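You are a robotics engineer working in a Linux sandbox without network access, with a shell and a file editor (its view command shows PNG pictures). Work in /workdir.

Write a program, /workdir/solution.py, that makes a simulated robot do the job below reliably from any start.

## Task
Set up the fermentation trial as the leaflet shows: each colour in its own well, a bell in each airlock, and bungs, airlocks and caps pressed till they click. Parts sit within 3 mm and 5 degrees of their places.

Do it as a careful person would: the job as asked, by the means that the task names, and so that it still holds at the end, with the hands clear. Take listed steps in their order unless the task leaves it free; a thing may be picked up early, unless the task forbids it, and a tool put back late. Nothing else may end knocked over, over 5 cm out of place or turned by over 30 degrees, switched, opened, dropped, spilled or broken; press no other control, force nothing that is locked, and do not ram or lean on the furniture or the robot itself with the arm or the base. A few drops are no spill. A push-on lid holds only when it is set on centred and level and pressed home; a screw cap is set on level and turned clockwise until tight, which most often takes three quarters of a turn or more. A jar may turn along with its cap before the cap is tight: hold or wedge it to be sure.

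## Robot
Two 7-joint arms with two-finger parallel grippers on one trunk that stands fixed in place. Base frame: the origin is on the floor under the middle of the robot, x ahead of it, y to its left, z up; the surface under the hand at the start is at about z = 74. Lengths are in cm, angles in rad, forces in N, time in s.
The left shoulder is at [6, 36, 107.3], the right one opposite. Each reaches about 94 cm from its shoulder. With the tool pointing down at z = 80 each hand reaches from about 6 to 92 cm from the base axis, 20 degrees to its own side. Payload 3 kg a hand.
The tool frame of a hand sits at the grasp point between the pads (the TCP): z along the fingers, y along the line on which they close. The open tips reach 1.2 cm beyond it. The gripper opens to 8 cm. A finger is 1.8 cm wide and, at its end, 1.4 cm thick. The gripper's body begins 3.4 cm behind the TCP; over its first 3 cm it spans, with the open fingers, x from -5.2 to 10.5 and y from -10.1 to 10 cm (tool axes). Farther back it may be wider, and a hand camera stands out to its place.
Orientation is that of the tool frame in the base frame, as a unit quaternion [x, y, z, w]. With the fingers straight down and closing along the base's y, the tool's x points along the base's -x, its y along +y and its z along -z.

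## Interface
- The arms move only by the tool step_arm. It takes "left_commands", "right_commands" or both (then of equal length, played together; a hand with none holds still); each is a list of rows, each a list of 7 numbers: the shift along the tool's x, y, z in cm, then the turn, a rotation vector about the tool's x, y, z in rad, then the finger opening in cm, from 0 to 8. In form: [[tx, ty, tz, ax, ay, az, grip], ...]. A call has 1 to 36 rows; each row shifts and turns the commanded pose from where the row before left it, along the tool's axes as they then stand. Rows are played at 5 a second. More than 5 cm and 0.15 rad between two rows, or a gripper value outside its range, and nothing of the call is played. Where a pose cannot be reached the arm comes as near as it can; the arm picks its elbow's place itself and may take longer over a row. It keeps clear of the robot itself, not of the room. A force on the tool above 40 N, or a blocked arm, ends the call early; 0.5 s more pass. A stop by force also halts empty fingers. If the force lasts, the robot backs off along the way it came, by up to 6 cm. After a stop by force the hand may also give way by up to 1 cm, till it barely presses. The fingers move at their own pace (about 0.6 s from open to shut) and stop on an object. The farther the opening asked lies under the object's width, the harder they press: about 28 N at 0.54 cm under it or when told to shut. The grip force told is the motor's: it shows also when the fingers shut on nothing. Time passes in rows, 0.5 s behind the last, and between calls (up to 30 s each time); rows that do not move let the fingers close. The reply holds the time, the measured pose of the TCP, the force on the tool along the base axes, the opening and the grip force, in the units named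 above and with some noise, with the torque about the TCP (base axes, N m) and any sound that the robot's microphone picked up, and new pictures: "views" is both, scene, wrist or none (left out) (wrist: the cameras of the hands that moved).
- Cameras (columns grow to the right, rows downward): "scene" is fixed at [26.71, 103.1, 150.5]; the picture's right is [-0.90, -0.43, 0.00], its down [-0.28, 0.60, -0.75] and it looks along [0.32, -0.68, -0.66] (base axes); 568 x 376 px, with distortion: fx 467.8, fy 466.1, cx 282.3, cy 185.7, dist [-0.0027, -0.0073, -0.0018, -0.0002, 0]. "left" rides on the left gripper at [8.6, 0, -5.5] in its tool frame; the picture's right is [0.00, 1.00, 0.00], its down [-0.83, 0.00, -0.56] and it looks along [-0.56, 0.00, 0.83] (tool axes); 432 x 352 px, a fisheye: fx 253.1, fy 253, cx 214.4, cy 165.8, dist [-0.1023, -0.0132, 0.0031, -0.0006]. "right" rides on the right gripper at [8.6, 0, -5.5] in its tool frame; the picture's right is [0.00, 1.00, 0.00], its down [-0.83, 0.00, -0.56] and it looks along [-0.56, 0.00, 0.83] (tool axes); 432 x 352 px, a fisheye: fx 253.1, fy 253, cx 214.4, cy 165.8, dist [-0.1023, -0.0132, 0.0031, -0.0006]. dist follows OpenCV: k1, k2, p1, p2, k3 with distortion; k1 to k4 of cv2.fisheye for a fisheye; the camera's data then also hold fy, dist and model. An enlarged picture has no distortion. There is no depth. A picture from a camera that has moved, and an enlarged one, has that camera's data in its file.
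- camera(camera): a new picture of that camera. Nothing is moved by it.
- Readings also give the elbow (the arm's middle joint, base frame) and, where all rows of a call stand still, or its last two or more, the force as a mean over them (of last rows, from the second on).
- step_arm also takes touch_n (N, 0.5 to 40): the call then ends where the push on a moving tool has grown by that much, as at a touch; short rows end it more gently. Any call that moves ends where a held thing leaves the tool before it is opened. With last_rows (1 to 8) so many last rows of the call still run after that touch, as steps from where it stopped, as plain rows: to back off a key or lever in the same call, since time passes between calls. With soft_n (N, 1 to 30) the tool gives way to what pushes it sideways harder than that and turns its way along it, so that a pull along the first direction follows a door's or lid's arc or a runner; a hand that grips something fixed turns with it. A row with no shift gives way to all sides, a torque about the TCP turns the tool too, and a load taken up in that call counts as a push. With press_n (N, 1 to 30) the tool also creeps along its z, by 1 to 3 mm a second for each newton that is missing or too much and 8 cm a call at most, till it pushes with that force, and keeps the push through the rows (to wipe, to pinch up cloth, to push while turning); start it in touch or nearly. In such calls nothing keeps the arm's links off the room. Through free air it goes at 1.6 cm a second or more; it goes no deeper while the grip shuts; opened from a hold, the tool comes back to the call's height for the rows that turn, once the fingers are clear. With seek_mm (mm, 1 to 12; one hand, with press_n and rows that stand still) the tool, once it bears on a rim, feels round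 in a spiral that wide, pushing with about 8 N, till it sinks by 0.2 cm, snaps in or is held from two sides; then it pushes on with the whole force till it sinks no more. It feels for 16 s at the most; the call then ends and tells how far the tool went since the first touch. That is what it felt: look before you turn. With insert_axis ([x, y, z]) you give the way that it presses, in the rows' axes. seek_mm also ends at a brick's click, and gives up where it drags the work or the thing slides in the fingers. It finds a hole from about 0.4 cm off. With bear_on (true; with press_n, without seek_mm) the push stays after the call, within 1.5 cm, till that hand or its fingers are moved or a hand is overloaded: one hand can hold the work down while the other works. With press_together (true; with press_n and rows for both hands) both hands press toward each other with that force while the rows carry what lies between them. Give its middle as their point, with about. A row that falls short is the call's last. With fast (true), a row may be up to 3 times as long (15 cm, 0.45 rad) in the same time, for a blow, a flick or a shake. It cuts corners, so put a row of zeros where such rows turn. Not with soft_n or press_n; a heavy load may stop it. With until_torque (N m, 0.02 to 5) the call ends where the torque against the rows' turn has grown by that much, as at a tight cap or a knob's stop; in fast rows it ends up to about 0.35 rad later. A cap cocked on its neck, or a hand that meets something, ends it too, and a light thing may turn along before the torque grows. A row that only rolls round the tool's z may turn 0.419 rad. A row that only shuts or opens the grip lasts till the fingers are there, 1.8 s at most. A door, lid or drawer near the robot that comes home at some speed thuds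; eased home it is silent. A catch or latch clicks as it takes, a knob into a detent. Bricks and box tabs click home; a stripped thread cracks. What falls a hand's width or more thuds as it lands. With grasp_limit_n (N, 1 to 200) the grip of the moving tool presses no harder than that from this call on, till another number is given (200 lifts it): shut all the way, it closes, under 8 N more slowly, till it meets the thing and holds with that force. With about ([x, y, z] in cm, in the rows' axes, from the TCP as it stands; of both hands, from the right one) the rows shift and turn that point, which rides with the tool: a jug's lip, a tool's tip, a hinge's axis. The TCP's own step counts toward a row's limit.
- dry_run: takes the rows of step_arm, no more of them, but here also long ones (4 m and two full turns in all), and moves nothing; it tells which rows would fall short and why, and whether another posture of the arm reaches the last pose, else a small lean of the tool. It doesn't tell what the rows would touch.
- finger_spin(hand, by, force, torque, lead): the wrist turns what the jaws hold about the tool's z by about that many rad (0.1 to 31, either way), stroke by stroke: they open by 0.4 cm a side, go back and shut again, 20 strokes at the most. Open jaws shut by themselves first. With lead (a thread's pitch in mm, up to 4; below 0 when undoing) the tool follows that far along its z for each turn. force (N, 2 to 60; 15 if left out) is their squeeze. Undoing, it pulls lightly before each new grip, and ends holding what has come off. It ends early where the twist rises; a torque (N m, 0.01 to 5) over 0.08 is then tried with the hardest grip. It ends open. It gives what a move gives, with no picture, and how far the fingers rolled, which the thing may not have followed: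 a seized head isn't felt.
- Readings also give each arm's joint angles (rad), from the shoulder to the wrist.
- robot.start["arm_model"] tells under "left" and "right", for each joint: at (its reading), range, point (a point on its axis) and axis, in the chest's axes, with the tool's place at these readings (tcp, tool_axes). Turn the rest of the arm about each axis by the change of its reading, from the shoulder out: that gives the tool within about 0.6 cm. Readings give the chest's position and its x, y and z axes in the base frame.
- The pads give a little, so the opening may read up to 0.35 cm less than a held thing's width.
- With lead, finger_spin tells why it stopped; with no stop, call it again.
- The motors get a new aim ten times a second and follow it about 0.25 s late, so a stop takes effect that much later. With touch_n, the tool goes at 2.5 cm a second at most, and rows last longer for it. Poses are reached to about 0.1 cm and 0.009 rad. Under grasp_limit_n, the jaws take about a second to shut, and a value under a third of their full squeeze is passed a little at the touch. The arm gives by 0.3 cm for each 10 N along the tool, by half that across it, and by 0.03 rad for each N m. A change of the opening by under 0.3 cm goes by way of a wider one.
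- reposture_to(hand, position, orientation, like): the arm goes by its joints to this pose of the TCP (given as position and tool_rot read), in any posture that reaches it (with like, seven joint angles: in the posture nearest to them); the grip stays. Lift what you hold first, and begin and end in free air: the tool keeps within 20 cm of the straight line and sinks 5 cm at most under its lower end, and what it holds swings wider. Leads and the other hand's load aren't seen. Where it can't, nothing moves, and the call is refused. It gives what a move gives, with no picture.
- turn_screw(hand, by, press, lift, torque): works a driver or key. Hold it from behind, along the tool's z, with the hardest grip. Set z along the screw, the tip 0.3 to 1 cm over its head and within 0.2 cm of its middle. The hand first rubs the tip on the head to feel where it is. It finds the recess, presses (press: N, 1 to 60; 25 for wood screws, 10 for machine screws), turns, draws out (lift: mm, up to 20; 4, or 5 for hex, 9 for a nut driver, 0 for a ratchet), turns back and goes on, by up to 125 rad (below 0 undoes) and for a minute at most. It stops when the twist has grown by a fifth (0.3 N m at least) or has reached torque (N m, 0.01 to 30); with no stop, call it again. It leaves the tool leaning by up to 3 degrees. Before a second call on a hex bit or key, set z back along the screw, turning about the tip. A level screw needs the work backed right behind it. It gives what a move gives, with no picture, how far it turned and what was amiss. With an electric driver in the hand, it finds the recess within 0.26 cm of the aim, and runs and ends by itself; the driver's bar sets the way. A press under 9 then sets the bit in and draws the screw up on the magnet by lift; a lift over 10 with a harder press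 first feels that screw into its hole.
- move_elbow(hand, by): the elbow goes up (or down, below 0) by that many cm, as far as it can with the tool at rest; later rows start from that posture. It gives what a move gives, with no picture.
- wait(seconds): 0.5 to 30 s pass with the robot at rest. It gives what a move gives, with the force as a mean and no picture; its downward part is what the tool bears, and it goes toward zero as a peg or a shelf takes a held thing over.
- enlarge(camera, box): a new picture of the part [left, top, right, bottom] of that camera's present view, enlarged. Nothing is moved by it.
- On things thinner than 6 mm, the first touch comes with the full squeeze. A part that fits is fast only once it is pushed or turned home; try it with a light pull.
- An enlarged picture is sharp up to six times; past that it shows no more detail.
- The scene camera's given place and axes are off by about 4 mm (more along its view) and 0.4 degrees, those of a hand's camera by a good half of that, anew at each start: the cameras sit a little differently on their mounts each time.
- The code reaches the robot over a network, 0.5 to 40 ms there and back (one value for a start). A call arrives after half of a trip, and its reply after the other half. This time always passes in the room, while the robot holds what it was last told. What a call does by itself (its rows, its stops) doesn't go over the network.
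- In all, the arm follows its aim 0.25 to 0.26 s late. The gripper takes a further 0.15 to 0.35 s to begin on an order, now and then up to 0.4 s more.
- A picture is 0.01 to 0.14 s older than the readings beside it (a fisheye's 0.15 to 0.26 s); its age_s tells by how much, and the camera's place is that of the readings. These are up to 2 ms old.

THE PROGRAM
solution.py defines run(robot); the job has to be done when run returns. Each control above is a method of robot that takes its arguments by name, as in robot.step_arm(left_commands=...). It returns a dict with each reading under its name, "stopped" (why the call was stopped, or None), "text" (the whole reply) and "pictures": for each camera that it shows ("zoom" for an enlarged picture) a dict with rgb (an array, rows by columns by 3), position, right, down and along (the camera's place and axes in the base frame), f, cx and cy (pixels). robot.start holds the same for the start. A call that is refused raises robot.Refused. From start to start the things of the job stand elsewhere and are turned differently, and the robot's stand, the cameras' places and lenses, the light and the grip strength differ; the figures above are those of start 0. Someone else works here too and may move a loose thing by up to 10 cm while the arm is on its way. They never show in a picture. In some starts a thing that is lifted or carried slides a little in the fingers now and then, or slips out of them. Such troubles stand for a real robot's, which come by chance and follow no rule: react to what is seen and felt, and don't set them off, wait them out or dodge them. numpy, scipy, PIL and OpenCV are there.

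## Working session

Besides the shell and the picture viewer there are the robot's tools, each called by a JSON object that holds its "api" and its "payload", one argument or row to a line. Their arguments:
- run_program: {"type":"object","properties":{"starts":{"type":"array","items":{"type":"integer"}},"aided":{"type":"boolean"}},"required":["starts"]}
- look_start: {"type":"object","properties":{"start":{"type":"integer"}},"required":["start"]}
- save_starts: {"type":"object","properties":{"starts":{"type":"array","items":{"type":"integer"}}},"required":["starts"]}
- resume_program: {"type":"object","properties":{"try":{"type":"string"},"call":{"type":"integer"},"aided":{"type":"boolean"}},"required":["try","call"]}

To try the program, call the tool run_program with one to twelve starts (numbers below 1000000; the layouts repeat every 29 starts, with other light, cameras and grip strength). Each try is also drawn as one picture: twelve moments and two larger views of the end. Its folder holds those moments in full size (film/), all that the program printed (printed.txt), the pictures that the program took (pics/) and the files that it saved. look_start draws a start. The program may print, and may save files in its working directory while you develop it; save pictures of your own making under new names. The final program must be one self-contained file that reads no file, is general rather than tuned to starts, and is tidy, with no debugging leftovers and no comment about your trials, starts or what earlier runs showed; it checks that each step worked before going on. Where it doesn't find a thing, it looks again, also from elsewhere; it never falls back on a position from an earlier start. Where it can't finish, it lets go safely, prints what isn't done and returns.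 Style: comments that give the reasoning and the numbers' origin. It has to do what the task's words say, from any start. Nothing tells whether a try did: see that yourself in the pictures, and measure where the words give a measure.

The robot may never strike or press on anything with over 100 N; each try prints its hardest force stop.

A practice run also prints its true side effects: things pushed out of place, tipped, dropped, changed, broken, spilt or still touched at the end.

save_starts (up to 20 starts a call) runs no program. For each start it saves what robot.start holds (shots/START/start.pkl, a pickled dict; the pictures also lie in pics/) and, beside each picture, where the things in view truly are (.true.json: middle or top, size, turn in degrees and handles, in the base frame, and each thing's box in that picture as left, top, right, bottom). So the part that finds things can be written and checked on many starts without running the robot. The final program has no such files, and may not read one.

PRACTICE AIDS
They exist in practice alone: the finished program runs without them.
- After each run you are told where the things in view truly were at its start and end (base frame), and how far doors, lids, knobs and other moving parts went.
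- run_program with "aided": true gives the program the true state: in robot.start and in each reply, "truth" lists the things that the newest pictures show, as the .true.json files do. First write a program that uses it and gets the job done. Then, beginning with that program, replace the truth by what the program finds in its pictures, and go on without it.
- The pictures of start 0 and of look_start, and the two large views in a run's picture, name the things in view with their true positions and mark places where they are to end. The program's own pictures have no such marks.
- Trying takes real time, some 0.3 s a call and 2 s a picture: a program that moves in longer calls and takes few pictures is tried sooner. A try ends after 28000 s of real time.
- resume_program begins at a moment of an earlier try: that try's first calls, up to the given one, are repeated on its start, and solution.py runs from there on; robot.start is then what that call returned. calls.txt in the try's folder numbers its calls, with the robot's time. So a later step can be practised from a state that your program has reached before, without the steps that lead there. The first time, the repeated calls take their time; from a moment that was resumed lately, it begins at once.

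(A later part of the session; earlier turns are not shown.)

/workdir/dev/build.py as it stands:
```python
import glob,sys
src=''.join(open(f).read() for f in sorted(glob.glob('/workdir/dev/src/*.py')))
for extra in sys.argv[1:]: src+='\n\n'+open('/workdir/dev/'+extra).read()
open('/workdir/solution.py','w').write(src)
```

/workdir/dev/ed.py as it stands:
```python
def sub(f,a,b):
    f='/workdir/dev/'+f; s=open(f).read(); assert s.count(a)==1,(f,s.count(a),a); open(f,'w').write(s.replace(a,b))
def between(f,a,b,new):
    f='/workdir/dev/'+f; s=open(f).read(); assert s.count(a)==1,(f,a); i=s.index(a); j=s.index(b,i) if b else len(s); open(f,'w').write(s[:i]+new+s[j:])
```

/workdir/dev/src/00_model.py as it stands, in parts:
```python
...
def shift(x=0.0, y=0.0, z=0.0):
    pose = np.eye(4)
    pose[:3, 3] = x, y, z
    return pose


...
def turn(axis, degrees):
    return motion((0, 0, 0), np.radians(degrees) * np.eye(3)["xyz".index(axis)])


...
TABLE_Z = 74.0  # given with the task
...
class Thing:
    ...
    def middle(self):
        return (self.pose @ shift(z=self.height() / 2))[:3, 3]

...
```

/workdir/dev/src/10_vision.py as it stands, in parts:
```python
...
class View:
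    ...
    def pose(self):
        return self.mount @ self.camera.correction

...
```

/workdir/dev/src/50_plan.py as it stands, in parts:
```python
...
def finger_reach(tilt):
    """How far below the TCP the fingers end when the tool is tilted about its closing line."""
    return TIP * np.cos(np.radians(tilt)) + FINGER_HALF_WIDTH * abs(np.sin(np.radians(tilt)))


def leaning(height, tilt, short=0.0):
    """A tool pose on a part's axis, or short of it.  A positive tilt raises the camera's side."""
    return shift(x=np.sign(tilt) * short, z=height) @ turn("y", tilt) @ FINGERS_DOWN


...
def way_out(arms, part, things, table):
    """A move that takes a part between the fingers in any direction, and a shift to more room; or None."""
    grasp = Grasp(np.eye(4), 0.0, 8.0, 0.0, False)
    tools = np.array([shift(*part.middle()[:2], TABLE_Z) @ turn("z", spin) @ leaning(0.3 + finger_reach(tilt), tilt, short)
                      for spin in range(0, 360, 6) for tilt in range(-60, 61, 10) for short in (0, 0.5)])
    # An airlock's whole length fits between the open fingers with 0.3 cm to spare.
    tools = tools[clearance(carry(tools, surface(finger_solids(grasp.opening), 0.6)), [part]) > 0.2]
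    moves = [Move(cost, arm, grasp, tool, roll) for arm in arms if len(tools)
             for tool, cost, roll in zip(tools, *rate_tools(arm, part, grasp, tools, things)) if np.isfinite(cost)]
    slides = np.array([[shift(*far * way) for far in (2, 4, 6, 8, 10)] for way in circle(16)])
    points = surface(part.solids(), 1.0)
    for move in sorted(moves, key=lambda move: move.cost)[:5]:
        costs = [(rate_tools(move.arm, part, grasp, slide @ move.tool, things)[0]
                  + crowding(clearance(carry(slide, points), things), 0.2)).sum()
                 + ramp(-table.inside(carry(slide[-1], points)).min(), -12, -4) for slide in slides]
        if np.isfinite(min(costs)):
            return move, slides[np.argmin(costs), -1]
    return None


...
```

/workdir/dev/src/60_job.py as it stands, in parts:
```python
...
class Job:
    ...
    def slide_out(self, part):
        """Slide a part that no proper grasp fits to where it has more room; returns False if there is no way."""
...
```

```bash
cd /workdir/dev; cat src/60_job.py; cat x_refit.py; cat x_log.py
```

```text
# ---------------------------------------------------------------- the job

ATTEMPTS = 10           # troubles that are put up with in each step of the leaflet
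ACTIONS = 60            # in each step; ten times what three parts need if all goes well
SURVEY_Z = 108.0        # clears the leaflet, which is the tallest thing


class Job:
    def __init__(self, robot):
        self.sounds = Counter()     # all that the microphone has picked up
        self.arms = [Arm(robot, name, self.sounds) for name in ("left", "right")]
        self.scene = Scene(self.arms)
        self.uncalibrated = list(self.arms)
        self.surveys = 0
        self.oddities = []          # places where a picture showed something that is no part
        self.given_up = 0           # joints that would not click

    # ------------------------------------------------------------ looking

    def park(self, arm):
        """Out of the other arm's way, and of its camera's."""
        home = shift(40, 54 * arm.side, 112) @ FINGERS_DOWN
        if norm(arm.tool[:3, 3] - home[:3, 3]) > 2:
            arm.travel(home, self.scene.obstacles())

    def engage(self, arm):
        for other in self.arms:
            if other is not arm:
                self.park(other)

    def tour(self, arm, tools, take):
        """A picture from each of the poses that the arm can get to."""
        self.engage(arm)
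        views = []
        for tool in tools:
            if arm.route(tool, self.scene.obstacles()):
                with contextlib.suppress(Trouble):      # the other poses make up for one that is missed
                    arm.travel(tool, self.scene.obstacles(), grip=None if arm.held else 8.0)
                    arm.settle()
                    views.append(take())
        return views

    def survey_views(self):
        """Pictures of the whole table; every other survey looks from other places and sides."""
        again = self.surveys % 2
        self.surveys += 1
        views = []
        for arm, lanes in zip(self.arms, ((52, 18), (-38, -8))):
            stations = [(36, 0, 0), (56, 0, 0), (74, 0, -15)]      # x, heading and tilt
            if again:
                stations = [(46, 0, 0), (64, -120 * arm.side, 20), (76, -120 * arm.side, 20)]
            tools = [shift(x, lane + 6 * again * arm.side, SURVEY_Z) @ turn("z", heading) @ leaning(0, tilt)
                     for lane, order in zip(lanes, (stations, stations[::-1])) for x, heading, tilt in order]
            views += self.tour(arm, tools, arm.look)
        return views

    def circle_round(self, arm, thing, points, margin, count):
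        """Up to count enlarged pictures of the points on a thing, from sides as unlike as can be."""
        aims = [leaning(0, tilt) @ shift(*(-CAMERA_PLACE - far * CAMERA_SIGHT))
                for tilt, far in ((-20, 34), (0, 26), (25, 24), (50, 26))]
        tools = np.array([shift(*points.mean(0)) @ turn("z", spin) @ aim for spin in range(0, 360, 15) for aim in aims])
        posture, things = postures(arm.side, tools), self.scene.obstacles()
        room = np.minimum(arm_clearance(tools, posture, things), clearance(carry(tools, arm.outline()), things) + 0.7)
        usable = (posture.strain < 1.5) & (room > 2.5)
        if not usable.any():
            return []
        tools, rolls = tools[usable], posture.roll[usable]
        chosen = [np.abs(facing(thing, carry(tools, CAMERA_PLACE[None])[:, 0])).argmax()]      # one that shows an end
        while len(chosen) < min(count, len(tools)):
            chosen.append(np.min([norm(rotation_vector(np.linalg.inv(tools[i]) @ tools)) for i in chosen], 0).argmax())
        return self.tour(arm, tools[sorted(chosen, key=lambda i: rolls[i])], lambda: arm.zoom(points, margin))

    def calibrate(self, arm):
        """Find the camera's error on its mount from views of the block's rings from all sides."""
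        block = self.scene.block
        views = self.circle_round(arm, block, carry(block.pose, edges_of(block, None)[:, :3]), 1.0, 6)
        fit = Fit(block, views, [0.5, 0.5, 0.1, 0.002, 0.002, 0.03], camera=arm.camera)
        if len(views) < 4 or fit.support < 0.8:
            arm.camera.correction = np.eye(4)
            raise Changed(f"the {arm.name} camera could not be calibrated on the block")
        block.pose = fit.pose

    def survey(self):
        scene = self.scene
        views = self.survey_views()
        if self.uncalibrated:
            for arm in self.arms:
                arm.camera.balance([view for view in views if view.camera is arm.camera])
            scene.table = Table(views)
            scene.locate_big_things(views)
            while self.uncalibrated:
                self.calibrate(self.uncalibrated[-1])
                self.uncalibrated.pop()
        scene.locate(views)
        for part in scene.loose:        # parts that stand freely score 0.65 or more
            if not part.examined and (part.score < 0.6 or not part.upright()):
                self.examine(part)

    def examine(self, part):
        """Look at a part from all round, since after a fall it may lie in any way."""
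        part.examined = True
        arm = min(self.arms, key=lambda arm: norm(shoulder(arm.side) - part.middle()) + 20 * bool(arm.held))
        views = self.circle_round(arm, part, surface(part.solids(), 5.0), 2.5, 3)
        fit = views and fit_fallen(part, views, self.scene.things(part))
        if fit and fit.support > 0.55:
            part.pose = fit.thing.turned(turn("x", 180 * upside_down(fit.thing, views)))

    def check_surroundings(self, arm):
        """Raise Changed if the hand camera shows something where the table should be bare."""
        view = arm.look()
        for centre, _, counts in patches(view, view.labels(self.scene.things(), self.scene.table)):
            place = view.ground(centre, TABLE_Z)
            shadow = counts[DARK] > 0.7 * counts.sum()
            new = all(norm(place - old) > 4 for old in self.oddities)
            if new and not shadow and norm(place - arm.tool[:3, 3]) < 35:
                self.oddities.append(place)
                raise Changed(f"something unknown lies near {place[:2].round()}")

    def measure(self, arm, thing, spread, others, frame=None, near=None):
        """Fit a thing in an enlarged picture of it, or of its edges within near = (point, distance)."""
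        points = visible_edges(thing, arm.view_from(arm.tool), others)[:, :3]
        if near:
            points = points[norm(points - near[0]) < near[1]]
        if len(points) < 8:
            points = thing.middle()[None]
        return Fit(thing, [arm.zoom(points, 0.4 + 1.5 * max(spread[:3]))], spread, others, frame)

    def measure_held(self, arm):
        """Parts can slide between the pads, and swing about the line on which they close.

        Returns whether the part is held so differently that the plan has to be made anew.
        """
        snug, slack = [0.15, 0.1, 0.15, 0.005, 0.02, 0.005], [0.5, 0.1, 0.5, 0.005, 0.09, 0.005]
        fit = self.measure(arm, arm.load(), snug, [], arm.tool)
        slid = Fit(arm.load(), fit.views, slack, frame=arm.tool)
        if slid.support > fit.support + 0.08:
            fit = slid
        if fit.support < 0.65:
            views = [arm.look()]
            swung = [Fit(arm.held.at(arm.tool @ turn("y", angle) @ arm.held.pose), views, slack, frame=arm.tool)
                     for angle in range(-90, 91, 10)]
            rough = max(swung, key=lambda fit: fit.support * min(fit.samples, 60))
            fit = max(fit, self.measure(arm, rough.thing, snug, [], arm.tool), key=lambda fit: fit.support)
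        if fit.support < 0.45:
            raise Trouble(f"the {arm.held} cannot be made out in the fingers")
        change = np.linalg.inv(arm.load().pose) @ fit.pose
        arm.held.pose = np.linalg.inv(arm.tool) @ fit.pose
        if arm.held.kind == "plate" and arm.grasp.final:
            # The block is too far off to share the camera's error at the fingers, and these centre the plate.
            arm.held.pose[1, 3] = 0
        return norm(change[:3, 3]) > 0.8 or norm(rotation_vector(change)) > 0.1

    # ------------------------------------------------------------ picking up and putting down

    def hover(self, arm, tool, grip=None):
        """Go to above a tool pose, still over all loose parts, and see that the way down is free."""
        self.engage(arm)
        lowest = carry(tool, np.vstack([arm.outline(), BODY_POINTS]))[:, 2].min()
        arm.travel(shift(z=max(HOVER, self.scene.ceiling() + 1 - lowest)) @ tool, self.scene.obstacles(), grip)
        arm.settle()
        self.check_surroundings(arm)

    @staticmethod
    def reach_down(arm, part, tool):
        """Go down from over the tool pose until the part is between the fingers."""
        arm.move(shift(z=HOVER - 1) @ tool, pace=2)
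        # The last stretch is slow, as the fingertips may end just over the table.
        if arm.play([shift(z=0.6) @ tool], touch_n=4.5) or arm.play([tool], pace=0.15, touch_n=3):
            if arm.tool[2, 3] > tool[2, 3] + 0.25:
                raise Changed(f"the hand touched something on its way down to the {part}")
            arm.rise(0.1)

    def pick(self, part, move):
        arm, grasp, others = move.arm, move.grasp, self.scene.things(part)
        self.hover(arm, move.tool, grasp.opening)
        twist = 0.03 if part.kind == "plate" else 0.15 * part.lying()
        fit = self.measure(arm, part, [0.5, 0.5, 0.03, 0.003, 0.003, twist], others)
        if not part.examined and fit.support > 0.3 and (fit.support < 0.65 or upside_down(fit.thing, fit.views)):
            self.examine(part)
            return
        if fit.support < 0.55:
            self.scene.loose.remove(part)
            raise Changed(f"the {part} is not where it was seen")
        tool = fit.pose @ np.linalg.inv(part.pose) @ move.tool
        part.pose = fit.pose
        if np.isinf(rate_tools(arm, part, grasp, (shift(z=0.15) @ tool)[None], others)[0][0]):
            raise Trouble(f"seen from close by, the {part} needs another grasp")
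        self.scene.loose.remove(part)
        self.reach_down(arm, part, tool)
        arm.shut_on(part, grasp)
        # The fingers centre and square the part; along them it stays as it was.
        miss = np.linalg.inv(arm.tool) @ tool
        miss = motion(miss[:3, 3] * [1, 0, 1], rotation_vector(miss) * [0, 1, 0])
        arm.held, arm.grasp = part.at(miss @ np.linalg.inv(tool) @ part.pose), grasp
        if arm.rise(HOVER) or not arm.holding():
            raise Changed(f"the {part} did not come up with the hand")

    @staticmethod
    def held_grasp(arm):
        return arm.grasp._replace(pose=np.linalg.inv(arm.held.pose))

    @staticmethod
    def let_go(arm):
        arm.set_grip(arm.grasp.opening - 0.3)
        arm.held = None
        arm.rise(HOVER)

    def set_down(self, arm):
        """Put the held part on open table, from where it can be taken to its seat."""
        scene, part, grasp = self.scene, arm.load(), self.held_grasp(arm)
        plan = scene.relay(part, [Move(0, arm, grasp, None, arm.roll)], scene.slot_of(part))
        if not plan:
            raise Trouble(f"there is no place to put the {part} down")
        move = best_move(arm, plan[1].at(BY_TOUCH @ plan[1].pose), grasp, scene.things())
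        rest = part.at(np.linalg.inv(BY_TOUCH) @ move.tool @ arm.held.pose)
        self.hover(arm, move.tool)
        if self.measure_held(arm):
            return
        tool = rest.pose @ np.linalg.inv(arm.held.pose)
        arm.move(shift(z=HOVER - 1) @ tool, shift(z=1.0) @ tool, pace=2)
        arm.play([shift(z=-0.5) @ tool], pace=0.15, touch_n=2)
        if arm.tool[2, 3] > tool[2, 3] + 0.5:
            raise Changed(f"the {part} met something over the table")
        self.let_go(arm)
        scene.loose.append(rest)

    def hand_over(self, giver):
        """Pass a part that is held by its foot to the other hand, whose fingers close crosswise."""
        taker, things = next(arm for arm in self.arms if arm is not giver), self.scene.obstacles()
        # Here both hands can point inwards with little strain, well above the assembly.
        meeting = giver.held.at(shift(63, 0, 114) @ turn("x", 90 * giver.side))
        move = best_move(giver, meeting, self.held_grasp(giver), things)
        if not move:
            raise Trouble(f"the {giver.held} cannot be passed to the other hand")
        self.engage(giver)
        giver.travel(move.tool, things)
        giver.settle()
        self.measure_held(giver)
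        part = giver.load()
        grasp = min(grasps_of(part.at(np.eye(4))), key=lambda grasp: grasp.cost)
        tools = part.pose @ spins_of(part) @ grasp.pose
        tools = tools[np.abs(tools[:, :3, 1] @ giver.tool[:3, 1]) < 0.06]       # within half a spin's step
        tool = tools[postures(taker.side, tools).strain.argmin()]
        taker.travel(tool @ shift(z=-10), things, grasp.opening)
        try:
            taker.move(tool, pace=0.4, touch_n=3)
            taker.shut_on(part, grasp)
            taker.held, taker.grasp = part.at(np.linalg.inv(taker.tool) @ part.pose), grasp
            giver.set_grip(giver.grasp.opening)
            giver.held = None
        finally:
            empty = giver if taker.held else taker
            empty.play([empty.command @ shift(z=-10)], pace=1.5)

    # ------------------------------------------------------------ seating

    def sighting(self, arm, tool, base, near):
        """A pose close to tool from which the held part does not hide its seat."""
        aside = unit(tool[:3, 1] * [1, 1, 0])
        ahead = np.cross(UP, aside)
        steps = np.array([a * ahead + b * aside for a in (0, -3, 3, -6, 6)
                          for b in (0, -4, 4, -7, 7, -11, 11, -15, 15)])
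        tools = np.array([shift(*step) @ tool for step in steps])
        posture, things = postures(arm.side, tools), self.scene.things()
        room = np.minimum(arm_clearance(tools, posture, things), clearance(carry(tools, arm.outline()), things))
        merit = np.full(len(tools), -np.inf)
        for i in np.flatnonzero(np.isfinite(posture.strain) & (room > 1.0)):
            hiding = self.scene.hiding(base) + [arm.held.at(tools[i] @ arm.held.pose)]
            points = visible_edges(base, arm.view_from(tools[i]), hiding)[:, :3]
            merit[i] = (norm(points - near[0]) < near[1]).sum() * (1 - 0.04 * norm(steps[i]))
        return tools[merit.argmax()]

    def seat(self, arm, slot, move):
        """Measure the held part and its seat with the same camera, so that its errors cancel, and join them."""
        scene = self.scene
        joint, base, goal = JOINTS[slot[0]], scene.base_of(slot), scene.goal(slot)
        near = (goal.pose[:3, 3] + joint.entry * UP, 30.0 if goal.kind == "plate" else 5.0)
        spin = np.linalg.inv(goal.pose) @ move.tool @ arm.held.pose
        spin[:3, 3] = 0
        # The block's pins stand higher than the wells' rims.
        height = max(joint.entry + 4, scene.ceiling() + 1 - goal.pose[2, 3])
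< truncated lines 284-380 >
...= "bell" and (height > 0.25 or silent()):
            height = self.inspect(self.press_from_above(slot), slot)
        # The plate's far end is seen at a grazing angle; on a pin or a neck its middle would be 1 cm high.
        if height is None or height > (0.65 if slot[0] == "plate" else 0.3):
            raise Changed(f"{self.scene.name(slot)} is not seen in its seat")
        self.scene.seated[slot] = self.scene.goal(slot)
        if silent():
            self.refit(slot)

    def loose_joints(self):
        """A joint snaps as it takes and pops when it comes apart again."""
        joints = sum(bool(JOINTS[kind].pushes) for kind, _ in self.scene.seated)
        return joints - self.sounds["snap"] + self.sounds["pop"]

    def needs_fastening(self):
        return self.loose_joints() > self.given_up

    def refit(self, slot):
        """Grip a seated part, lift it a little and push it home.

        A joint takes only when its own part is pressed, and after a pop only from some way out.
        If it is fast, the lift merely raises the bottle a little in its well.
        """
        part = self.scene.seated[slot]
        stack = [other for (kind, well), other in self.scene.seated.items() if well == slot[1] and kind != "plate"]
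        buried = any(JOINTS[other.kind].base == part.kind for other in stack if other.kind != "bell")
        grasps = side_grasps(part) if buried else [grasp for grasp in grasps_of(part) if grasp.cost < 1]
        move = cheapest_move(self.arms, part, grasps, self.scene.things(), stack)
        if not move:
            return
        arm, snaps = move.arm, self.sounds["snap"]
        self.hover(arm, shift(z=3) @ move.tool, move.grasp.opening)
        self.reach_down(arm, part, move.tool)
        arm.shut_on(part, move.grasp)
        try:
            if self.sounds["snap"] == snaps:        # often the grip alone makes it click
                arm.play([shift(z=0.5) @ arm.command], pace=0.1)
                arm.push(JOINTS[slot[0]].pushes[:2])        # a harder push may pop the bung
        finally:
            arm.set_grip(move.grasp.opening)
        arm.rise(HOVER + 3)

    def fasten(self):
        """Refit the joints in turn until one fewer is loose.

        The loose one is most likely in the well that was last filled, and there the bung, which
        bears most leverage.  It can take several grips to click, so it gets most of the turns.
        """
        loose, last = self.loose_joints(), next(reversed(self.scene.seated))[1]
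        likely = [(kind, last) for kind in ("bung", "bung", "airlock", "bung", "cap")]
        others = [slot for slot in self.scene.seated if JOINTS[slot[0]].pushes and slot[1] != last]
        for slot in 2 * (3 * likely + others):
            if slot in self.scene.seated:
                self.refit(slot)
            if self.loose_joints() < loose:
                return
        self.given_up += 1

    # ------------------------------------------------------------ deciding what to do

    def relocate(self, part):
        """Move a part to where it is easier to get at; returns whether there was a way to."""
        picks = possible_picks(self.arms, part, self.scene.things(part))
        if picks and part.inverted():
            self.pick(part, picks[0])
            return True
        plan = picks and self.scene.relay(part, picks, self.scene.slot_of(part))
        if plan:
            self.pick(part, plan[0])
            while plan[0].arm.held:
                self.set_down(plan[0].arm)
        return bool(plan)

    def clear_way_to(self, part):
        """Move aside a neighbour that hems the part in."""
        neighbours = sorted(self.scene.loose, key=lambda other: norm(other.middle() - part.middle()))[1:6]
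        for count in (1, 2, 3):
            for group in itertools.combinations(neighbours, count):
                if possible_picks(self.arms, part, self.scene.things(part, *group)):
                    return any(self.relocate(other) for other in group)
        return False

    def slide_out(self, part):
        """Slide a part that no proper grasp fits to where it has more room; returns False if there is no way."""
        plan = way_out(self.arms, part, self.scene.things(part), self.scene.table)
        if not plan:
            return False
        move, slide = plan
        arm = move.arm
        self.hover(arm, move.tool, move.grasp.opening)
        self.reach_down(arm, part, move.tool)
        try:
            arm.set_grip(0.0)
            arm.play([slide @ shift(z=0.1) @ arm.command], pace=0.5, touch_n=8)
        finally:
            arm.set_grip(move.grasp.opening)
        arm.rise(HOVER)
        raise Changed(f"the {part} had to be slid into the open")      # the fingers may have turned it

    def make_room(self):
        """Fetch now a part that the growing assembly would put out of reach; returns whether it did."""
        scene = self.scene
        for part in scene.loose:
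            slot = scene.slot_of(part)
            later = scene.at_turn_of(slot, part)
            # A plate that needs two grasps is best fetched while the wells beside it are empty.
            fine = scene.transfer(part, slot, later) if part.kind == "plate" else possible_picks(self.arms, part, later)
            if not fine and (self.relocate(part) or self.clear_way_to(part)):
                return True
        return False

    def deliver(self, arm, slots):
        """Seat the held part if this grasp allows that, else bring it to where it can be taken anew."""
        scene = self.scene
        for slot in slots:
            move = scene.suits(arm.held, slot) and scene.seat_move(arm, slot, self.held_grasp(arm), scene.things())
            if move:
                self.seat(arm, slot, move)
                return
        if arm.held.upright():      # in the tool frame, whose z runs along the fingers: it is held by its foot
            self.hand_over(arm)
        else:
            self.set_down(arm)

    def fetch(self, slots):
        """Pick up a part for one of these slots, or make that possible."""
        scene = self.scene
        wanted = [(slot, part) for slot in slots for part in scene.loose if scene.suits(part, slot)]
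        plans = [(scene.transfer(part, slot, scene.things(part)), slot, part) for slot, part in wanted]
        plans = [(move.cost + 2 * slots.index(slot), part, move) for move, slot, part in plans if move]
        if plans:       # a part that is awkward to get at waits until its neighbours are gone
            self.pick(*min(plans, key=lambda plan: plan[0])[1:])
        elif not wanted:        # a part that is nowhere on the table may have dropped into its seat
            self.confirm(self.go_over(slots[0]).arm, slots[0], self.sounds["snap"])
        elif not any(remedy(part) for remedy in (self.relocate, self.clear_way_to, self.slide_out)
                     for _, part in wanted):
            raise Changed(f"no grasp was found for the {wanted[0][1]}")

    def advance(self, slots):
        """One action towards filling one of these slots."""
        laden = [arm for arm in self.arms if arm.held]
        if laden:
            self.deliver(laden[0], slots)
        elif self.needs_fastening():
            self.fasten()
        elif self.scene.seated or not self.make_room():
            self.fetch(slots)

    def recover(self, trouble):
        """Get the hands clear; returns whether the table has to be looked over again."""
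        print(f"Trying again: {trouble}.")
        changed = isinstance(trouble, Changed)
        for arm in self.arms:
            arm.withdraw()
            if arm.held and not arm.holding():
                print(f"The {arm.held} has slipped out of the fingers.")
                arm.held, changed = None, True
        return changed

    def work(self):
        outdated = True
        for step in STEPS:
            troubles = actions = 0
            while (slots := [slot for slot in step if slot not in self.scene.seated]) or self.needs_fastening():
                if troubles == ATTEMPTS or actions == ACTIONS:
                    return
                actions += 1
                try:
                    if outdated:
                        self.survey()
                        outdated = False
                    self.advance(slots)
                except Trouble as trouble:
                    troubles += 1
                    outdated |= self.recover(trouble) or troubles % 2 == 0

    def finish(self):
        """Put down what is held, take the hands away and tell what is left undone."""
        for arm in self.arms:
            with contextlib.suppress(Trouble):
                while arm.held:
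                    self.set_down(arm)
            if arm.held:        # with no way to a free place, it is lowered by touch where it is
                arm.play([shift(z=TABLE_Z - arm.tool[2, 3]) @ arm.command], pace=0.3, touch_n=2)
                self.let_go(arm)
            with contextlib.suppress(Trouble):
                self.park(arm)
        undone = [self.scene.name(slot) for slot in SLOTS if slot not in self.scene.seated]
        if undone:
            print(f"Not in place: {', '.join(undone)}.")
        if self.loose_joints() > 0:
            print("Not every joint was heard to click.")
        elif not undone:
            print("The trial is set up.")


def run(robot):
    job = Job(robot)
    try:
        job.work()
    finally:
        job.finish()
# stress test: refit every kind of joint, uppermost and buried
_adv=Job.advance
_DONE=set()
def _advance(s,slots):
    _adv(s,slots)
    n=len(s.scene.seated)
    if any(a.held for a in s.arms) or s.loose_joints()>0 or n in _DONE: return
    _DONE.add(n)
    for slot in {7:[('bung',0),('bung',1),('bung',2)],10:[('airlock',0),('airlock',1)],13:[('airlock',2)],16:[('cap',0),('cap',1),('cap',2),('airlock',0),('airlock',1),('airlock',2),('bung',0),('bung',1),('bung',2)]}.get(n,[]):
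        print('PRESS result',s.refit(slot),dict(s.sounds))
Job.advance=_advance
# ---- development logging (not part of the final program)
import pickle as _pk, time as _time, traceback as _tb
_LOG=[]; _J=[None]
def _t(): return max(a.reply['time_s'] for a in _J[0].arms)
def _pv(v): return dict(pic={k:x for k,x in v.picture.items()},tool=v.tool,arm=[a.name for a in _J[0].arms if a.camera is v.camera][0],opening=v.opening_,corr=v.camera.correction,gain=v.camera.gain)
_vi=View.__init__
def _vinit(s,picture,camera,tool,opening,load=()): _vi(s,picture,camera,tool,opening,load); s.opening_=opening
View.__init__=_vinit
def _pt(t): return dict(kind=t.kind,colour=t.colour,pose=t.pose,rings=t.rings)
_fi=Fit.__init__
def _finit(s,thing,views,spread,others=(),frame=None,camera=None):
    _fi(s,thing,views,spread,others,frame,camera)
    who=_tb.extract_stack(limit=4); who=who[-3].name if who[-2].name=='measure' else who[-2].name
    if who not in('sharpen','fit_fallen') or (s.support<.6 and who=='sharpen') or (who=='fit_fallen' and s.support>.6): print(f'  [{len(_LOG)}] t{_t():.0f} {who} {thing} sup {s.support:.2f}/{s.samples} d {s.state[:3].round(2)} r {s.state[3:6].round(3)} at {s.thing.middle().round(2)}'+(f' cam {s.state[6:].round(3)}' if camera else ''))
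    _LOG.append(dict(type='fit',who=who,thing=_pt(thing),views=[_pv(v) for v in views] if who!='sharpen' else [],spread=spread,others=[_pt(o) for o in others],frame=frame,pose=s.pose,support=s.support,t=_t()))
Fit.__init__=_finit
_lo=Scene.locate
def _locate(s,views,*a,**k):
    _lo(s,views,*a,**k)
    print(f' [{len(_LOG)}] LOCATE',len(s.loose),' | '.join(f'{p} {p.middle()[:2].round(1)} {p.score:.2f}'+('' if p.pose[2,2]>.9 else f' axis{p.pose[:3,2].round(1)}') for p in s.loose))
    _LOG.append(dict(type='locate',views=[_pv(v) for v in views],things=[_pt(o) for o in s.things()],seated={k:_pt(v) for k,v in s.seated.items()}))
Scene.locate=_locate
_lk=Arm.look
def _look(s):
    v=_lk(s)
    if _tb.extract_stack(limit=2)[0].name!='tour': _LOG.append(dict(type='look',views=[_pv(v)],things=[_pt(o) for o in _J[0].scene.things()],t=_t()))
    return v
Arm.look=_look
_pl=Arm.play
def _play(s,poses,pace=4.8,**o):
    r=_pl(s,poses,pace,**o); rep=s.reply
    if o or r or rep.get('heard'): print(f'    t{_t():.0f} {s.name} {({k:v for k,v in o.items() if k!="insert_axis"})} left {(poses[-1][:3,3]-s.tool[:3,3]).round(2)} F {rep[s.name+"_contact_force"]} open {s.opening} heard {rep.get("heard")} stop {str(r)[:110]}')
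    if not r and norm(poses[-1][:3,3]-s.tool[:3,3])>0.6 and not o: print('    SHORT',s.name,'aim',poses[-1][:3,3].round(1),'pred',postures(s.side,s.tool[None]),[l for l in rep['text'].split('\n') if 'reach' in l or 'stopped' in l],rep[s.name+'_joint angles'])
    return r
Arm.play=_play
_pi=Job.pick
def _pick(s,part,move):
    g=move.grasp; print(f'PICK t{_t():.0f} {part} at {part.middle().round(1)} {move.arm.name} cost {move.cost:.1f} tilt {np.degrees(np.arctan2(g.pose[2,0],-g.pose[2,2])):.0f} off {g.pose[:2,3].round(2)} final {g.final} roll {move.roll:.1f}')
    _pi(s,part,move); print('    grip',move.arm.opening)
Job.pick=_pick
for _n in ('press_from_above','refit'):
    def _w(f,n):
        def g(s,slot): print(f'PRESS t{_t():.0f}',n,slot,dict(s.sounds)); return f(s,slot)
        return g
    setattr(Job,_n,_w(getattr(Job,_n),_n))
_ji=Job.__init__
def _jinit(s,robot): _J[0]=s; _ji(s,robot)
Job.__init__=_jinit
_run=run
def run(robot):
    np.set_printoptions(suppress=True,linewidth=250); t=_time.process_time()
    try: _run(robot)
    except Exception: print(_tb.format_exc()[-1500:])
    finally:
        for e in _LOG:
            for v in e['views']:
                if not isinstance(v['pic']['rgb'],bytes): v['pic']['rgb']=cv2.imencode('.jpg',v['pic']['rgb'],[1,97,cv2.IMWRITE_JPEG_SAMPLING_FACTOR,cv2.IMWRITE_JPEG_SAMPLING_FACTOR_444])[1].tobytes()
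        _pk.dump(_LOG,open('log.pkl','wb'))
        print(" "*1500)
        print('END seated',len(_J[0].scene.seated),'cpu',round(_time.process_time()-t))

ATTEMPTS=4
_rc=Job.recover
def _recover(s,tr):
    print(f'Trouble t{_t():.0f}',type(tr).__name__,tr); return _rc(s,tr)
Job.recover=_recover
_ex=Job.examine
def _examine(s,part):
    b=f'{part} {part.middle().round(1)} {part.pose[:3,2].round(2)} score {part.score:.2f}'; _ex(s,part)
    print(f'EXAMINE t{_t():.0f} [{len(_LOG)-1}]',b,'->',part.middle().round(2),part.pose[:3,2].round(2))
    tr=s.arms[0].robot.camera(camera='scene').get('truth',[])
    print('   truth',[(t['name'],t['centre'],t['tilt']) for t in tr if norm(np.array(t['centre'])-part.middle())<3])
Job.examine=_examine
_sd=Job.set_down
def _setdown(s,arm):
    h=arm.held; _sd(s,arm)
    if not arm.held: p=s.scene.loose[-1]; print(f'SETDOWN t{_t():.0f} {p} {p.middle().round(1)} {p.pose[:3,2].round(2)}')
Job.set_down=_setdown
_ho=Job.hand_over
def _hand(s,g):
    print(f'PRESS t{_t():.0f} HANDOVER',g.held,g.name); _ho(s,g); print('    grip',[(a.opening,a.reply[a.name+'_contact_force']) for a in s.arms])
Job.hand_over=_hand
```

```bash
cd /workdir/dev; cat > /tmp/e.py <<'EOF'
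import sys; sys.path.insert(0,'/workdir/dev')
from ed import *
sub('src/50_plan.py','''    tools = np.array([shift(*part.middle()[:2], TABLE_Z) @ turn("z", spin) @ leaning(0.3 + finger_reach(tilt), tilt, short)
                      for spin in range(0, 360, 6) for tilt in range(-60, 61, 10) for short in (0, 0.5)])
''','''    leans = [leaning(0.3 + finger_reach(tilt), tilt, short) for tilt in range(-60, 61, 10) for short in (0, 0.5)]
    tools = np.array([shift(*part.middle()[:2], TABLE_Z) @ turn("z", spin) @ lean
                      for spin in range(0, 360, 6) for lean in leans])
''')
EOF
python /tmp/e.py; cat > x_slide.py <<'EOF'
# test: force slide_out once on a bung and on an airlock
_adv=Job.advance
_TODO=['bung','airlock']
def _advance(s,slots):
    if _TODO:
        k=_TODO.pop(0); p=[p for p in s.scene.loose if p.kind==k][0]
        print('PRESS slide',p,p.middle().round(1),p.pose[:3,2].round(1)); r=s.slide_out(p); print('PRESS slide result',r)
    else: raise SystemExit
Job.advance=_advance
_run2=run
def run(robot):
    try: _run2(robot)
    except SystemExit: pass
EOF
cat src/40_arm.py; python build.py x_log.py x_slide.py; python t17.py 2>&1 | tail -5
```

```text
# ---------------------------------------------------------------- reach and clearance

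# Link lengths and joint ranges, from the robot's arm model.
UPPER_ARM, FOREARM, WRIST_OFFSET, WRIST_TO_TCP = 32.66, 39.27, 8.8, 20.7
FOREARM_KINK = np.radians(12.1)       # between the line elbow-wrist and the fifth joint's axis
ELBOW_KINK = np.radians(14.6)         # between the line shoulder-elbow and the third joint's axis
LONGEST = 71.6                        # shoulder to wrist; the arm is quite straight at 71.9
BEND_RANGE, ROLL_RANGE = (-0.576, 3.124), (-3.648, 2.077)      # joints 6 and 7
LINK_RADIUS = 6.0
FORK = 7.0                            # the forearm reaches the wrist this far to its inner side

Posture = namedtuple("Posture", "strain roll wrist elbow inward")


def shoulder(side):
    return np.array([6.0, 36.0 * side, 107.3])


def ramp(value, start, end):
    """0 up to start, growing to 1 at end and infinite beyond."""
    share = np.maximum((value - start) / (end - start), 0)
    return np.where(share > 1, np.inf, share ** 2)


def postures(side, tools):
    """The easiest posture of the left (side 1) or right (-1) arm for each tool pose.

    Each angle of the last joint fixes the wrist's place, and with it the elbow's.  Strain
    grows near the arm's limits and with an elbow swung aside; it is infinite out of reach.
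    """
    roll = np.linspace(ROLL_RANGE[0] + 0.1, ROLL_RANGE[1] - 0.1, 111)[:, None]
    x, y, z, tcp = (tools[:, None, :3, i] for i in range(4))
    offset = -np.cos(roll) * x - side * np.sin(roll) * y
    wrist = tcp - WRIST_TO_TCP * z - WRIST_OFFSET * offset
    line = wrist - shoulder(side)
    length, line = norm(line), unit(line)
    spread = np.arccos(np.clip((FOREARM ** 2 + length ** 2 - UPPER_ARM ** 2) / (2 * FOREARM * length), -1, 1))
    ratio = np.cos(spread + FOREARM_KINK) / np.hypot(dot(z, line), dot(offset, line))
    bend = np.arctan2(dot(offset, line), dot(z, line)) - np.arccos(np.clip(ratio, -1, 1))
    axis = np.cos(bend)[..., None] * z + np.sin(bend)[..., None] * offset
    raised = unit(line * dot(axis, line)[..., None] - axis)
    swing = np.arccos(np.clip(dot(raised, unit(UP - line * line[..., 2:])), -1, 1))
    strain = (np.where(ratio > 1, np.inf, 0) + 3 * ramp(swing, 0, 1.1) + 2 * ramp(length, 67, LONGEST)
              + ramp(-length, -36, -26) + 2 * ramp(-bend, -0.5, -BEND_RANGE[0] - 0.15)
              + ramp(np.abs(roll[:, 0] - np.mean(ROLL_RANGE)), 2.3, 2.8))
    elbow = wrist + FOREARM * (np.sin(spread)[..., None] * raised - np.cos(spread)[..., None] * line)
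    best = np.arange(len(tools)), strain.argmin(1)
    return Posture(strain[best], roll[best[1], 0], wrist[best], elbow[best], side * np.cross(z, offset)[best])


def surface(solids, spacing):
    """Points spread over the faces of solids."""
    clouds = []
    for solid in solids:
        axes = [np.linspace(-1, 1, int(np.ceil(2 * half / spacing)) + 1) for half in solid.half]
        grid = np.stack(np.meshgrid(*axes), -1).reshape(-1, 3)
        points = grid[np.abs(grid).max(1) == 1] * solid.half
        if solid.rounding:
            points[:, :2] = unit(points[:, :2]) * np.minimum(norm(points[:, :2]), solid.rounding)[:, None]
        clouds.append(carry(solid.pose, points))
    return np.vstack(clouds)


BODY_POINTS = surface(HAND_BODY, 1.4)
AMPLE = 4.0     # room beyond this is of no interest
LEEWAY = 1.8    # room for a moving hand, which lags behind its aim


def clearance(points, things):
    """Least distance to the things, up to AMPLE, for each of a stack of point clouds."""
    centres = points.mean(1)
    radii = norm(points - centres[:, None]).max(1)
    room = np.full(len(points), AMPLE)
    for solid in (solid for thing in things for solid in thing.solids()):
        near = distance(solid, centres) < radii + room
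        if near.any():
            room[near] = np.minimum(room[near], distance(solid, points[near]).min(1))
    return room


def arm_clearance(tools, posture, things):
    """Room around the hand's body, the wrist and the forearm."""
    body = carry(tools, BODY_POINTS)
    flange = carry(tools, np.array([[0, 0, -17.0], [0, 0, -WRIST_TO_TCP - 2]]))
    forearm = np.linspace(posture.wrist, posture.elbow, 10, axis=1)
    links = np.concatenate([flange, forearm, forearm[:, :6] + FORK * posture.inward[:, None]], 1)
    room = np.minimum(body[..., 2].min(1), links[..., 2].min(1) - LINK_RADIUS) - TABLE_Z
    for solid in (solid for thing in things for solid in thing.solids()):
        room = np.minimum(room, distance(solid, links).min(1) - LINK_RADIUS)
    return np.minimum(room, clearance(body, things))


def swing_and_twist(tool):
    """A tool's orientation as a lean of its axis (rotation vector) after a turn about the vertical."""
    axis = np.cross(-UP, tool[:3, 2])
    swing = unit(axis) * np.arctan2(norm(axis), -tool[2, 2])
    rest = motion((0, 0, 0), -swing) @ tool @ FINGERS_DOWN
    return swing, np.degrees(np.arctan2(rest[1, 0], rest[0, 0]))


def crossings(side, start, end):
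    """Paths from over start to over end, the low and direct ones first."""
    (swing_a, twist_a), (swing_b, twist_b) = swing_and_twist(start), swing_and_twist(end)
    short = (twist_b - twist_a + 180) % 360 - 180
    a, b = start[:3, 3], end[:3, 3]
    inward = unit(np.array([35, 25 * side, 0]) - (a + b) / 2 * [1, 1, 0])
    for bulge, rise in sorted(itertools.product((0, 10, 22), (0, 3, 6, 9, 13, 17, 22, 28)), key=sum):
        over_a, over_b = (np.r_[point[:2], max(point[2], min(a[2], b[2]) + rise)] for point in (a, b))
        for twist in (short, short - 360 * np.sign(short)):
            count = int(max(norm(over_b - over_a) / 3, abs(twist) / 8, norm(swing_b - swing_a) / 0.13, bulge)) + 2
            path = []
            for share in np.linspace(0, 1, count):
                place = over_a + share * (over_b - over_a) + inward * bulge * np.sin(np.pi * share)
                path.append(motion(place, swing_a + share * (swing_b - swing_a))
                            @ turn("z", twist_a + share * twist) @ FINGERS_DOWN)
            yield np.array(path)


# ---------------------------------------------------------------- moving an arm

class Trouble(Exception):
    """A step went wrong; the job gets the hands clear and makes another attempt."""


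class Changed(Trouble):
    """The table is no longer as it was last seen, so the job looks it over first."""


class Arm:
    def __init__(self, robot, name, sounds):
        self.robot, self.name, self.sounds = robot, name, sounds
        self.side = 1 if name == "left" else -1
        self.hub = shift(48, 25 * self.side, 108) @ FINGERS_DOWN       # open space before the shoulder
        self.camera = Camera()
        self.grip = 8.0
        self.held = None        # the held thing, its pose in the tool frame
        self.grasp = None       # how it was taken
        self._read(robot.start)
        self.first_view = self._view(robot.start["pictures"][name])
        # Rows add to the commanded pose, which the hand misses by some 0.05 cm and 0.004 rad,
        # anew in each call.  So that pose is estimated over several calls; doubt is the
        # variance of its place and turn in units of one such miss.
        self.command, self.doubt = self.tool, np.ones(2)

    def _read(self, reply):
        self.reply = reply
        self.tool = motion(reply[f"{self.name}_position"],
                           Rotation.from_quat(reply[f"{self.name}_tool_rot"]).as_rotvec())
        self.opening = reply[f"{self.name}_opening"]
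        self.joints = reply[f"{self.name}_joint angles"]
        self.roll = self.joints[6]

    def _call(self, control, **arguments):
        try:
            reply = getattr(self.robot, control)(**arguments)
        except self.robot.Refused as refusal:
            raise Trouble(f"{control} was refused: {refusal}") from refusal
        self.sounds.update(re.findall(r"\w+", reply.get("heard") or ""))
        return reply

    def _view(self, picture):
        load = placed(self.tool, self.held.solids()) if self.held else []
        return View(picture, self.camera, self.tool, self.opening, load)

    def play(self, poses, pace=4.8, **options):
        """Go through the poses at pace cm a row; returns why the arm stopped early, or None."""
        rows, last = [], self.command
        for pose in poses:
            spin = rotation_vector(np.linalg.inv(last) @ pose)
            way = pose[:3, 3] - last[:3, 3]
            count = max(1, int(np.ceil(max(norm(way) / pace, norm(spin) / 0.145))))
            for _ in range(count):
                row = np.r_[way @ last[:3, :3], spin] / count
                last = last @ motion(row[:3], row[3:])
                rows.append((row, last))
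        for first in range(0, len(rows), 36):
            batch = rows[first:first + 36]
            commands = {f"{self.name}_commands": [[*map(float, row), float(self.grip)] for row, _ in batch]}
            self._read(self._call("step_arm", views="none", **commands, **options))
            self._track(batch[-1][1], bool(self.reply["stopped"]) or "press_n" in options)
            if self.reply["stopped"]:
                return self.reply["stopped"]
        return None

    def _track(self, aimed, interrupted):
        travel = norm(aimed[:3, 3] - self.command[:3, 3])
        self.doubt = self.doubt + [0.05 + self.doubt[1] * (travel / 12) ** 2, 0.05]
        miss = np.linalg.inv(aimed) @ self.tool
        if interrupted or norm(miss[:3, 3]) > 0.5 or norm(rotation_vector(miss)) > 0.03:
            # Under load the hand gives, so only the next reading in free air can be trusted.
            self.command, self.doubt = self.tool, np.full(2, 30.0)
            return
        gain = self.doubt / (self.doubt + 1)
        self.command = aimed @ motion(gain[0] * miss[:3, 3], gain[1] * rotation_vector(miss))
        self.doubt = gain

    def move(self, *poses, **options):
        """A move that nothing should stop."""
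        stopped = self.play(poses, **options)
        if stopped or norm(self.tool[:3, 3] - poses[-1][:3, 3]) > 1.0:
            raise Trouble(f"the {self.name} arm stopped short")

    def rise(self, height):
        return self.play([shift(z=height) @ self.command], pace=1.5)

    def withdraw(self):
        """Rise a little, and come in from the edge of the reach, where no route can begin."""
        if self.tool[2, 3] < self.hub[2, 3] - 7:
            self.rise(5)
        if np.isinf(postures(self.side, self.command[None]).strain[0]):
            self.play([shift(*6 * unit((self.hub - self.command)[:3, 3])) @ self.command], touch_n=4)

        self.grip = min(opening, 8.0)
        self.play([self.command])

    def shut_on(self, part, grasp):
        self.set_grip(0.0)
        shut = self.opening
        if not -0.5 < shut - grasp.width < 0.4:     # the pads give by up to 0.35 cm
            self.set_grip(grasp.opening)
            raise Changed(f"the fingers shut to {shut} cm on the {part}")

    def holding(self):
        """Whether the part is still between the fingers."""
        return self.opening > self.grasp.width - 0.9

    def load(self):
        """The held part in the base frame."""
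        return self.held.at(self.tool @ self.held.pose)

    def push(self, forces):
        """Push down with each force in turn until something clicks; returns whether it did.

        A push pins the bottle to its well, and the hand's slightest sway then levers at the
        bung.  So the forces grow in small steps, at a pace that overshoots them by only 3 N.
        """
        snaps = self.sounds["snap"]
        for force in forces:
            # The hand gives by up to 0.09 cm for each newton.
            self.play([shift(z=-1.2 - 0.1 * force) @ self.command], pace=0.1, touch_n=force)
            if self.sounds["snap"] > snaps or (self.held and not self.holding()):
                break
        return self.sounds["snap"] > snaps

    def outline(self):
        """Points on the fingers and on what they hold, in the tool frame."""
        return surface(finger_solids(max(self.grip, self.opening)) + (self.held.solids() if self.held else []), 1.2)

    def route(self, target, things):
        """Poses from over the hand to over the target that keep clear of the things; or None."""
        outline, tight = self.outline(), []
        for path in crossings(self.side, self.command, target):
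            points = carry(path, outline)
            if points[..., 2].min() < TABLE_Z + 2.5:
                continue
            posture = postures(self.side, path)
            # The last joint has less than a full turn, so only one way round may be open.
            if np.isinf(posture.strain).any() or np.abs(np.diff(np.r_[self.roll, posture.roll])).max() > 1.0:
                continue
            room = np.minimum(clearance(points, things), arm_clearance(path, posture, things))
            if room.min() > LEEWAY:
                return list(path)
            # A grasp may leave less room than that, but near its stops the arm keeps to its path.
            from_ends = norm(path[:, None, :3, 3] - path[[0, -1], :3, 3]).min(1)
            spare = (room - np.minimum(0.6 + 0.15 * from_ends, LEEWAY)).min()
            if spare > 0:
                tight.append((spare, list(path)))
        return max(tight, key=lambda way: way[0])[1] if tight else None

    def travel(self, target, things, grip=None):
        """Go to the target, by way of the hub if there is no direct route."""
        path = self.route(target, things)
        if path is None and all(norm((pose - self.hub)[:3, 3]) > 1 for pose in (self.command, target)):
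            self.travel(self.hub, things)
            path = self.route(target, things)
        if path is None:
            raise Trouble(f"the {self.name} arm has no clear way")
        self.move(path[0], *path)       # a pause at the corner, which the lagging arm would cut
        self.raise_elbow()
        if path[-1][2, 3] > target[2, 3] + 0.01:
            self.move(target)
        if grip is not None and abs(grip - self.grip) > 0.05:
            self.set_grip(grip)

    def raise_elbow(self):
        """Left alone, the elbow drifts aside from move to move until the shoulder winds up."""
        if abs(self.joints[2]) < 0.45:      # from here the tool strays under 2 cm on the way back
            return
        posture = postures(self.side, self.command[None])
        wrist, elbow = (point[0] - shoulder(self.side) for point in (posture.wrist, posture.elbow))
        ahead = unit(wrist * [1, 1, 0])
        # With the elbow on top the third joint is at 0 and the first points at the wrist.
        like = [-self.side * np.arctan2(ahead[1], ahead[0]), np.arctan2(dot(elbow, ahead), elbow[2]) - ELBOW_KINK,
                0.0, *self.joints[3:6], posture.roll[0]]
        with contextlib.suppress(Trouble):      # if refused, the posture stays as it is
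            self._read(self._call(
                "reposture_to", hand=self.name, position=self.command[:3, 3].tolist(), like=[*map(float, like)],
                orientation=Rotation.from_matrix(self.command[:3, :3]).as_quat().tolist()))
            self._track(self.command, False)

    def settle(self):
        """Pictures are up to 0.26 s old and the arm creeps for a second after a move."""
        self._read(self._call("wait", seconds=1.0))

    def look(self):
        return self._view(self._call("camera", camera=self.name)["pictures"][self.name])

    def view_from(self, tool):
        """What the camera would have in sight with the hand there."""
        view = copy.copy(self.first_view)
        view.mount = tool @ np.linalg.inv(view.tool) @ view.mount
        view.hand = placed(tool, finger_solids(self.opening) + HAND_BODY[:1])
        return view

    def zoom(self, points, margin):
        """An enlarged picture of the square around the points, with margin cm to spare."""
        view = self.view_from(self.tool)
        pixels = view.project(points)
        low, high = pixels.min(0), pixels.max(0)
        size = (high - low).max() + 2 * margin * view.scale(points.mean(0))
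        size = np.clip(size, 72, 330)      # 72 px is the sharp limit, six times
        corner = np.clip((low + high - size) / 2, 0, view.size - size)
        area = [int(n) for n in (*corner, *(corner + size))]
        return self._view(self._call("enlarge", camera=self.name, box=area)["pictures"]["zoom"])
cap 60.9 4.6 233 picks 6 way ('right', np.float64(0.9), array([ 0.3, -0. , -0.9]), array([-7.,  7.])) 4.5
cap 59.7 1.1 222 picks 18 way ('right', np.float64(0.6), array([ 0.3, -0. , -0.9]), array([-7.,  7.])) 4.1
cap 59.5 -8.7 138 picks 12 way ('left', np.float64(0.7), array([ 0.3,  0. , -0.9]), array([-9., -4.])) 3.1
cap 60.0 -3.0 359 picks 8 way ('right', np.float64(0.9), array([ 0.3, -0. , -0.9]), array([-7.,  7.])) 4.2
cap 60.3 3.8 353 picks 12 way ('right', np.float64(0.6), array([ 0.3, -0. , -0.9]), array([-7.,  7.])) 4.3
```

{"api": "run_program", "payload": {
  "starts": [125],
  "aided": true
}}

```text
start 125: the program ran to its end; ended at 361 s after 168 calls; force stops 0; side effects: none; picture: runs/050_start125/film.png
truly, at the start (base frame, cm): bottle block middle [70.6, 3.5, 79.9], turned -80.0 degrees; neck plate middle [83.1, 5.7, 76.0], turned -90.0 degrees; red label bottle middle [82.7, 36.9, 79.9], turned 99.0 degrees; airlock bell middle [60.2, -1.2, 75.4], turned -96.0 degrees; green label bottle middle [77.4, 46.4, 79.9], turned 93.0 degrees; airlock bell middle [87.4, -30.1, 75.4], turned 81.0 degrees; blue label bottle middle [54.2, 40.5, 79.9], turned -46.0 degrees; airlock bell middle [88.6, -22.9, 75.4], turned 70.0 degrees; red bung middle [62.7, 29.6, 75.5], turned -132.0 degrees; red airlock middle [84.8, -35.1, 75.6], turned 92.0 degrees; red dust cap middle [52.8, -30.5, 74.7], turned 135.0 degrees; green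 bung middle [53.7, 20.0, 75.5], turned 127.0 degrees; green airlock middle [69.9, -30.1, 77.7], turned -135.0 degrees; green dust cap middle [70.0, -22.2, 74.7], turned 1.0 degrees; blue bung middle [69.2, 35.7, 75.5], turned 177.0 degrees; blue airlock middle [83.5, -16.2, 77.7], turned -132.0 degrees
truly, at the end (base frame, cm): bottle block middle [70.6, 3.5, 79.9], turned -80.0 degrees; neck plate middle [83.1, 5.7, 76.0], turned -90.0 degrees; red label bottle middle [82.7, 36.9, 79.9], turned 99.0 degrees; airlock bell middle [60.2, -1.2, 75.4], turned -96.0 degrees; green label bottle middle [77.4, 46.4, 79.9], turned 93.0 degrees; airlock bell middle [87.4, -30.1, 75.4], turned 81.0 degrees; blue label bottle middle [54.2, 40.5, 79.9], turned -46.0 degrees; airlock bell middle [88.6, -22.9, 75.4], turned 70.0 degrees; red bung middle [72.6, 29.6, 75.5], turned -131.0 degrees; red airlock middle [84.8, -35.1, 75.6], turned 92.0 degrees; red dust cap middle [52.8, -30.5, 74.7], turned 135.0 degrees; green bung middle [53.7, 20.0, 75.5], turned 127.0 degrees; green airlock middle [69.9, -30.1, 77.7], turned -135.0 degrees; green dust cap middle [70.0, -22.2, 74.7], turned 1.0 degrees; blue bung middle [69.2, 35.7, 75.5], turned 177.0 degrees; blue airlock middle [83.5, -16.2, 77.7], turned -132.0 degrees
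e bottle [53.9 40.4] 0.69 | yellow bell [60.3 -1.1] 0.68 | red airlock [ 85. -35.] 0.67 axis[1. 0. 0.] | green bottle [77.5 46.5] 0.65 | red bottle [82.8 36.9] 0.62
  [19] t355 fit_fallen red airlock sup 0.95/339 d [ 0.07 -0.03 -0.11] r [-0.026  0.011 -0.   ] at [ 84.9  -35.05  75.6 ]
EXAMINE t355 [19] red airlock [ 85.  -35.   75.7] [1. 0. 0.] score 0.67 -> [ 84.9  -35.05  75.6 ] [ 1.    0.03 -0.01]
   truth [('red airlock', [84.8, -35.1, 75.6], 90)]
PRESS slide blue airlock [ 83.6 -16.3  77.7] [0. 0. 1.]
PRESS slide result False
Not in place: the bottle of the green well, the bottle of the blue well, the bottle of the red well, the plate, the bung of the green well, the bung of the blue well, the bung of the red well, the airlock of the green well, the airlock of the blue well, the airlock of the red well, the bell of the green well, the bell of the blue well, the bell of the red well, the cap of the green well, the cap of the blue well, the cap of the red well.
                                                                                                                                                                                                                                                                                                                                                                                                                                                                                                                                                                                                                                                                                                                                                                                                                                                                                                                                                                                                                                                                                                                                                                                                                                                                                                                                                                                                                                                                             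                                                                               
END seated 0 cpu 56
```

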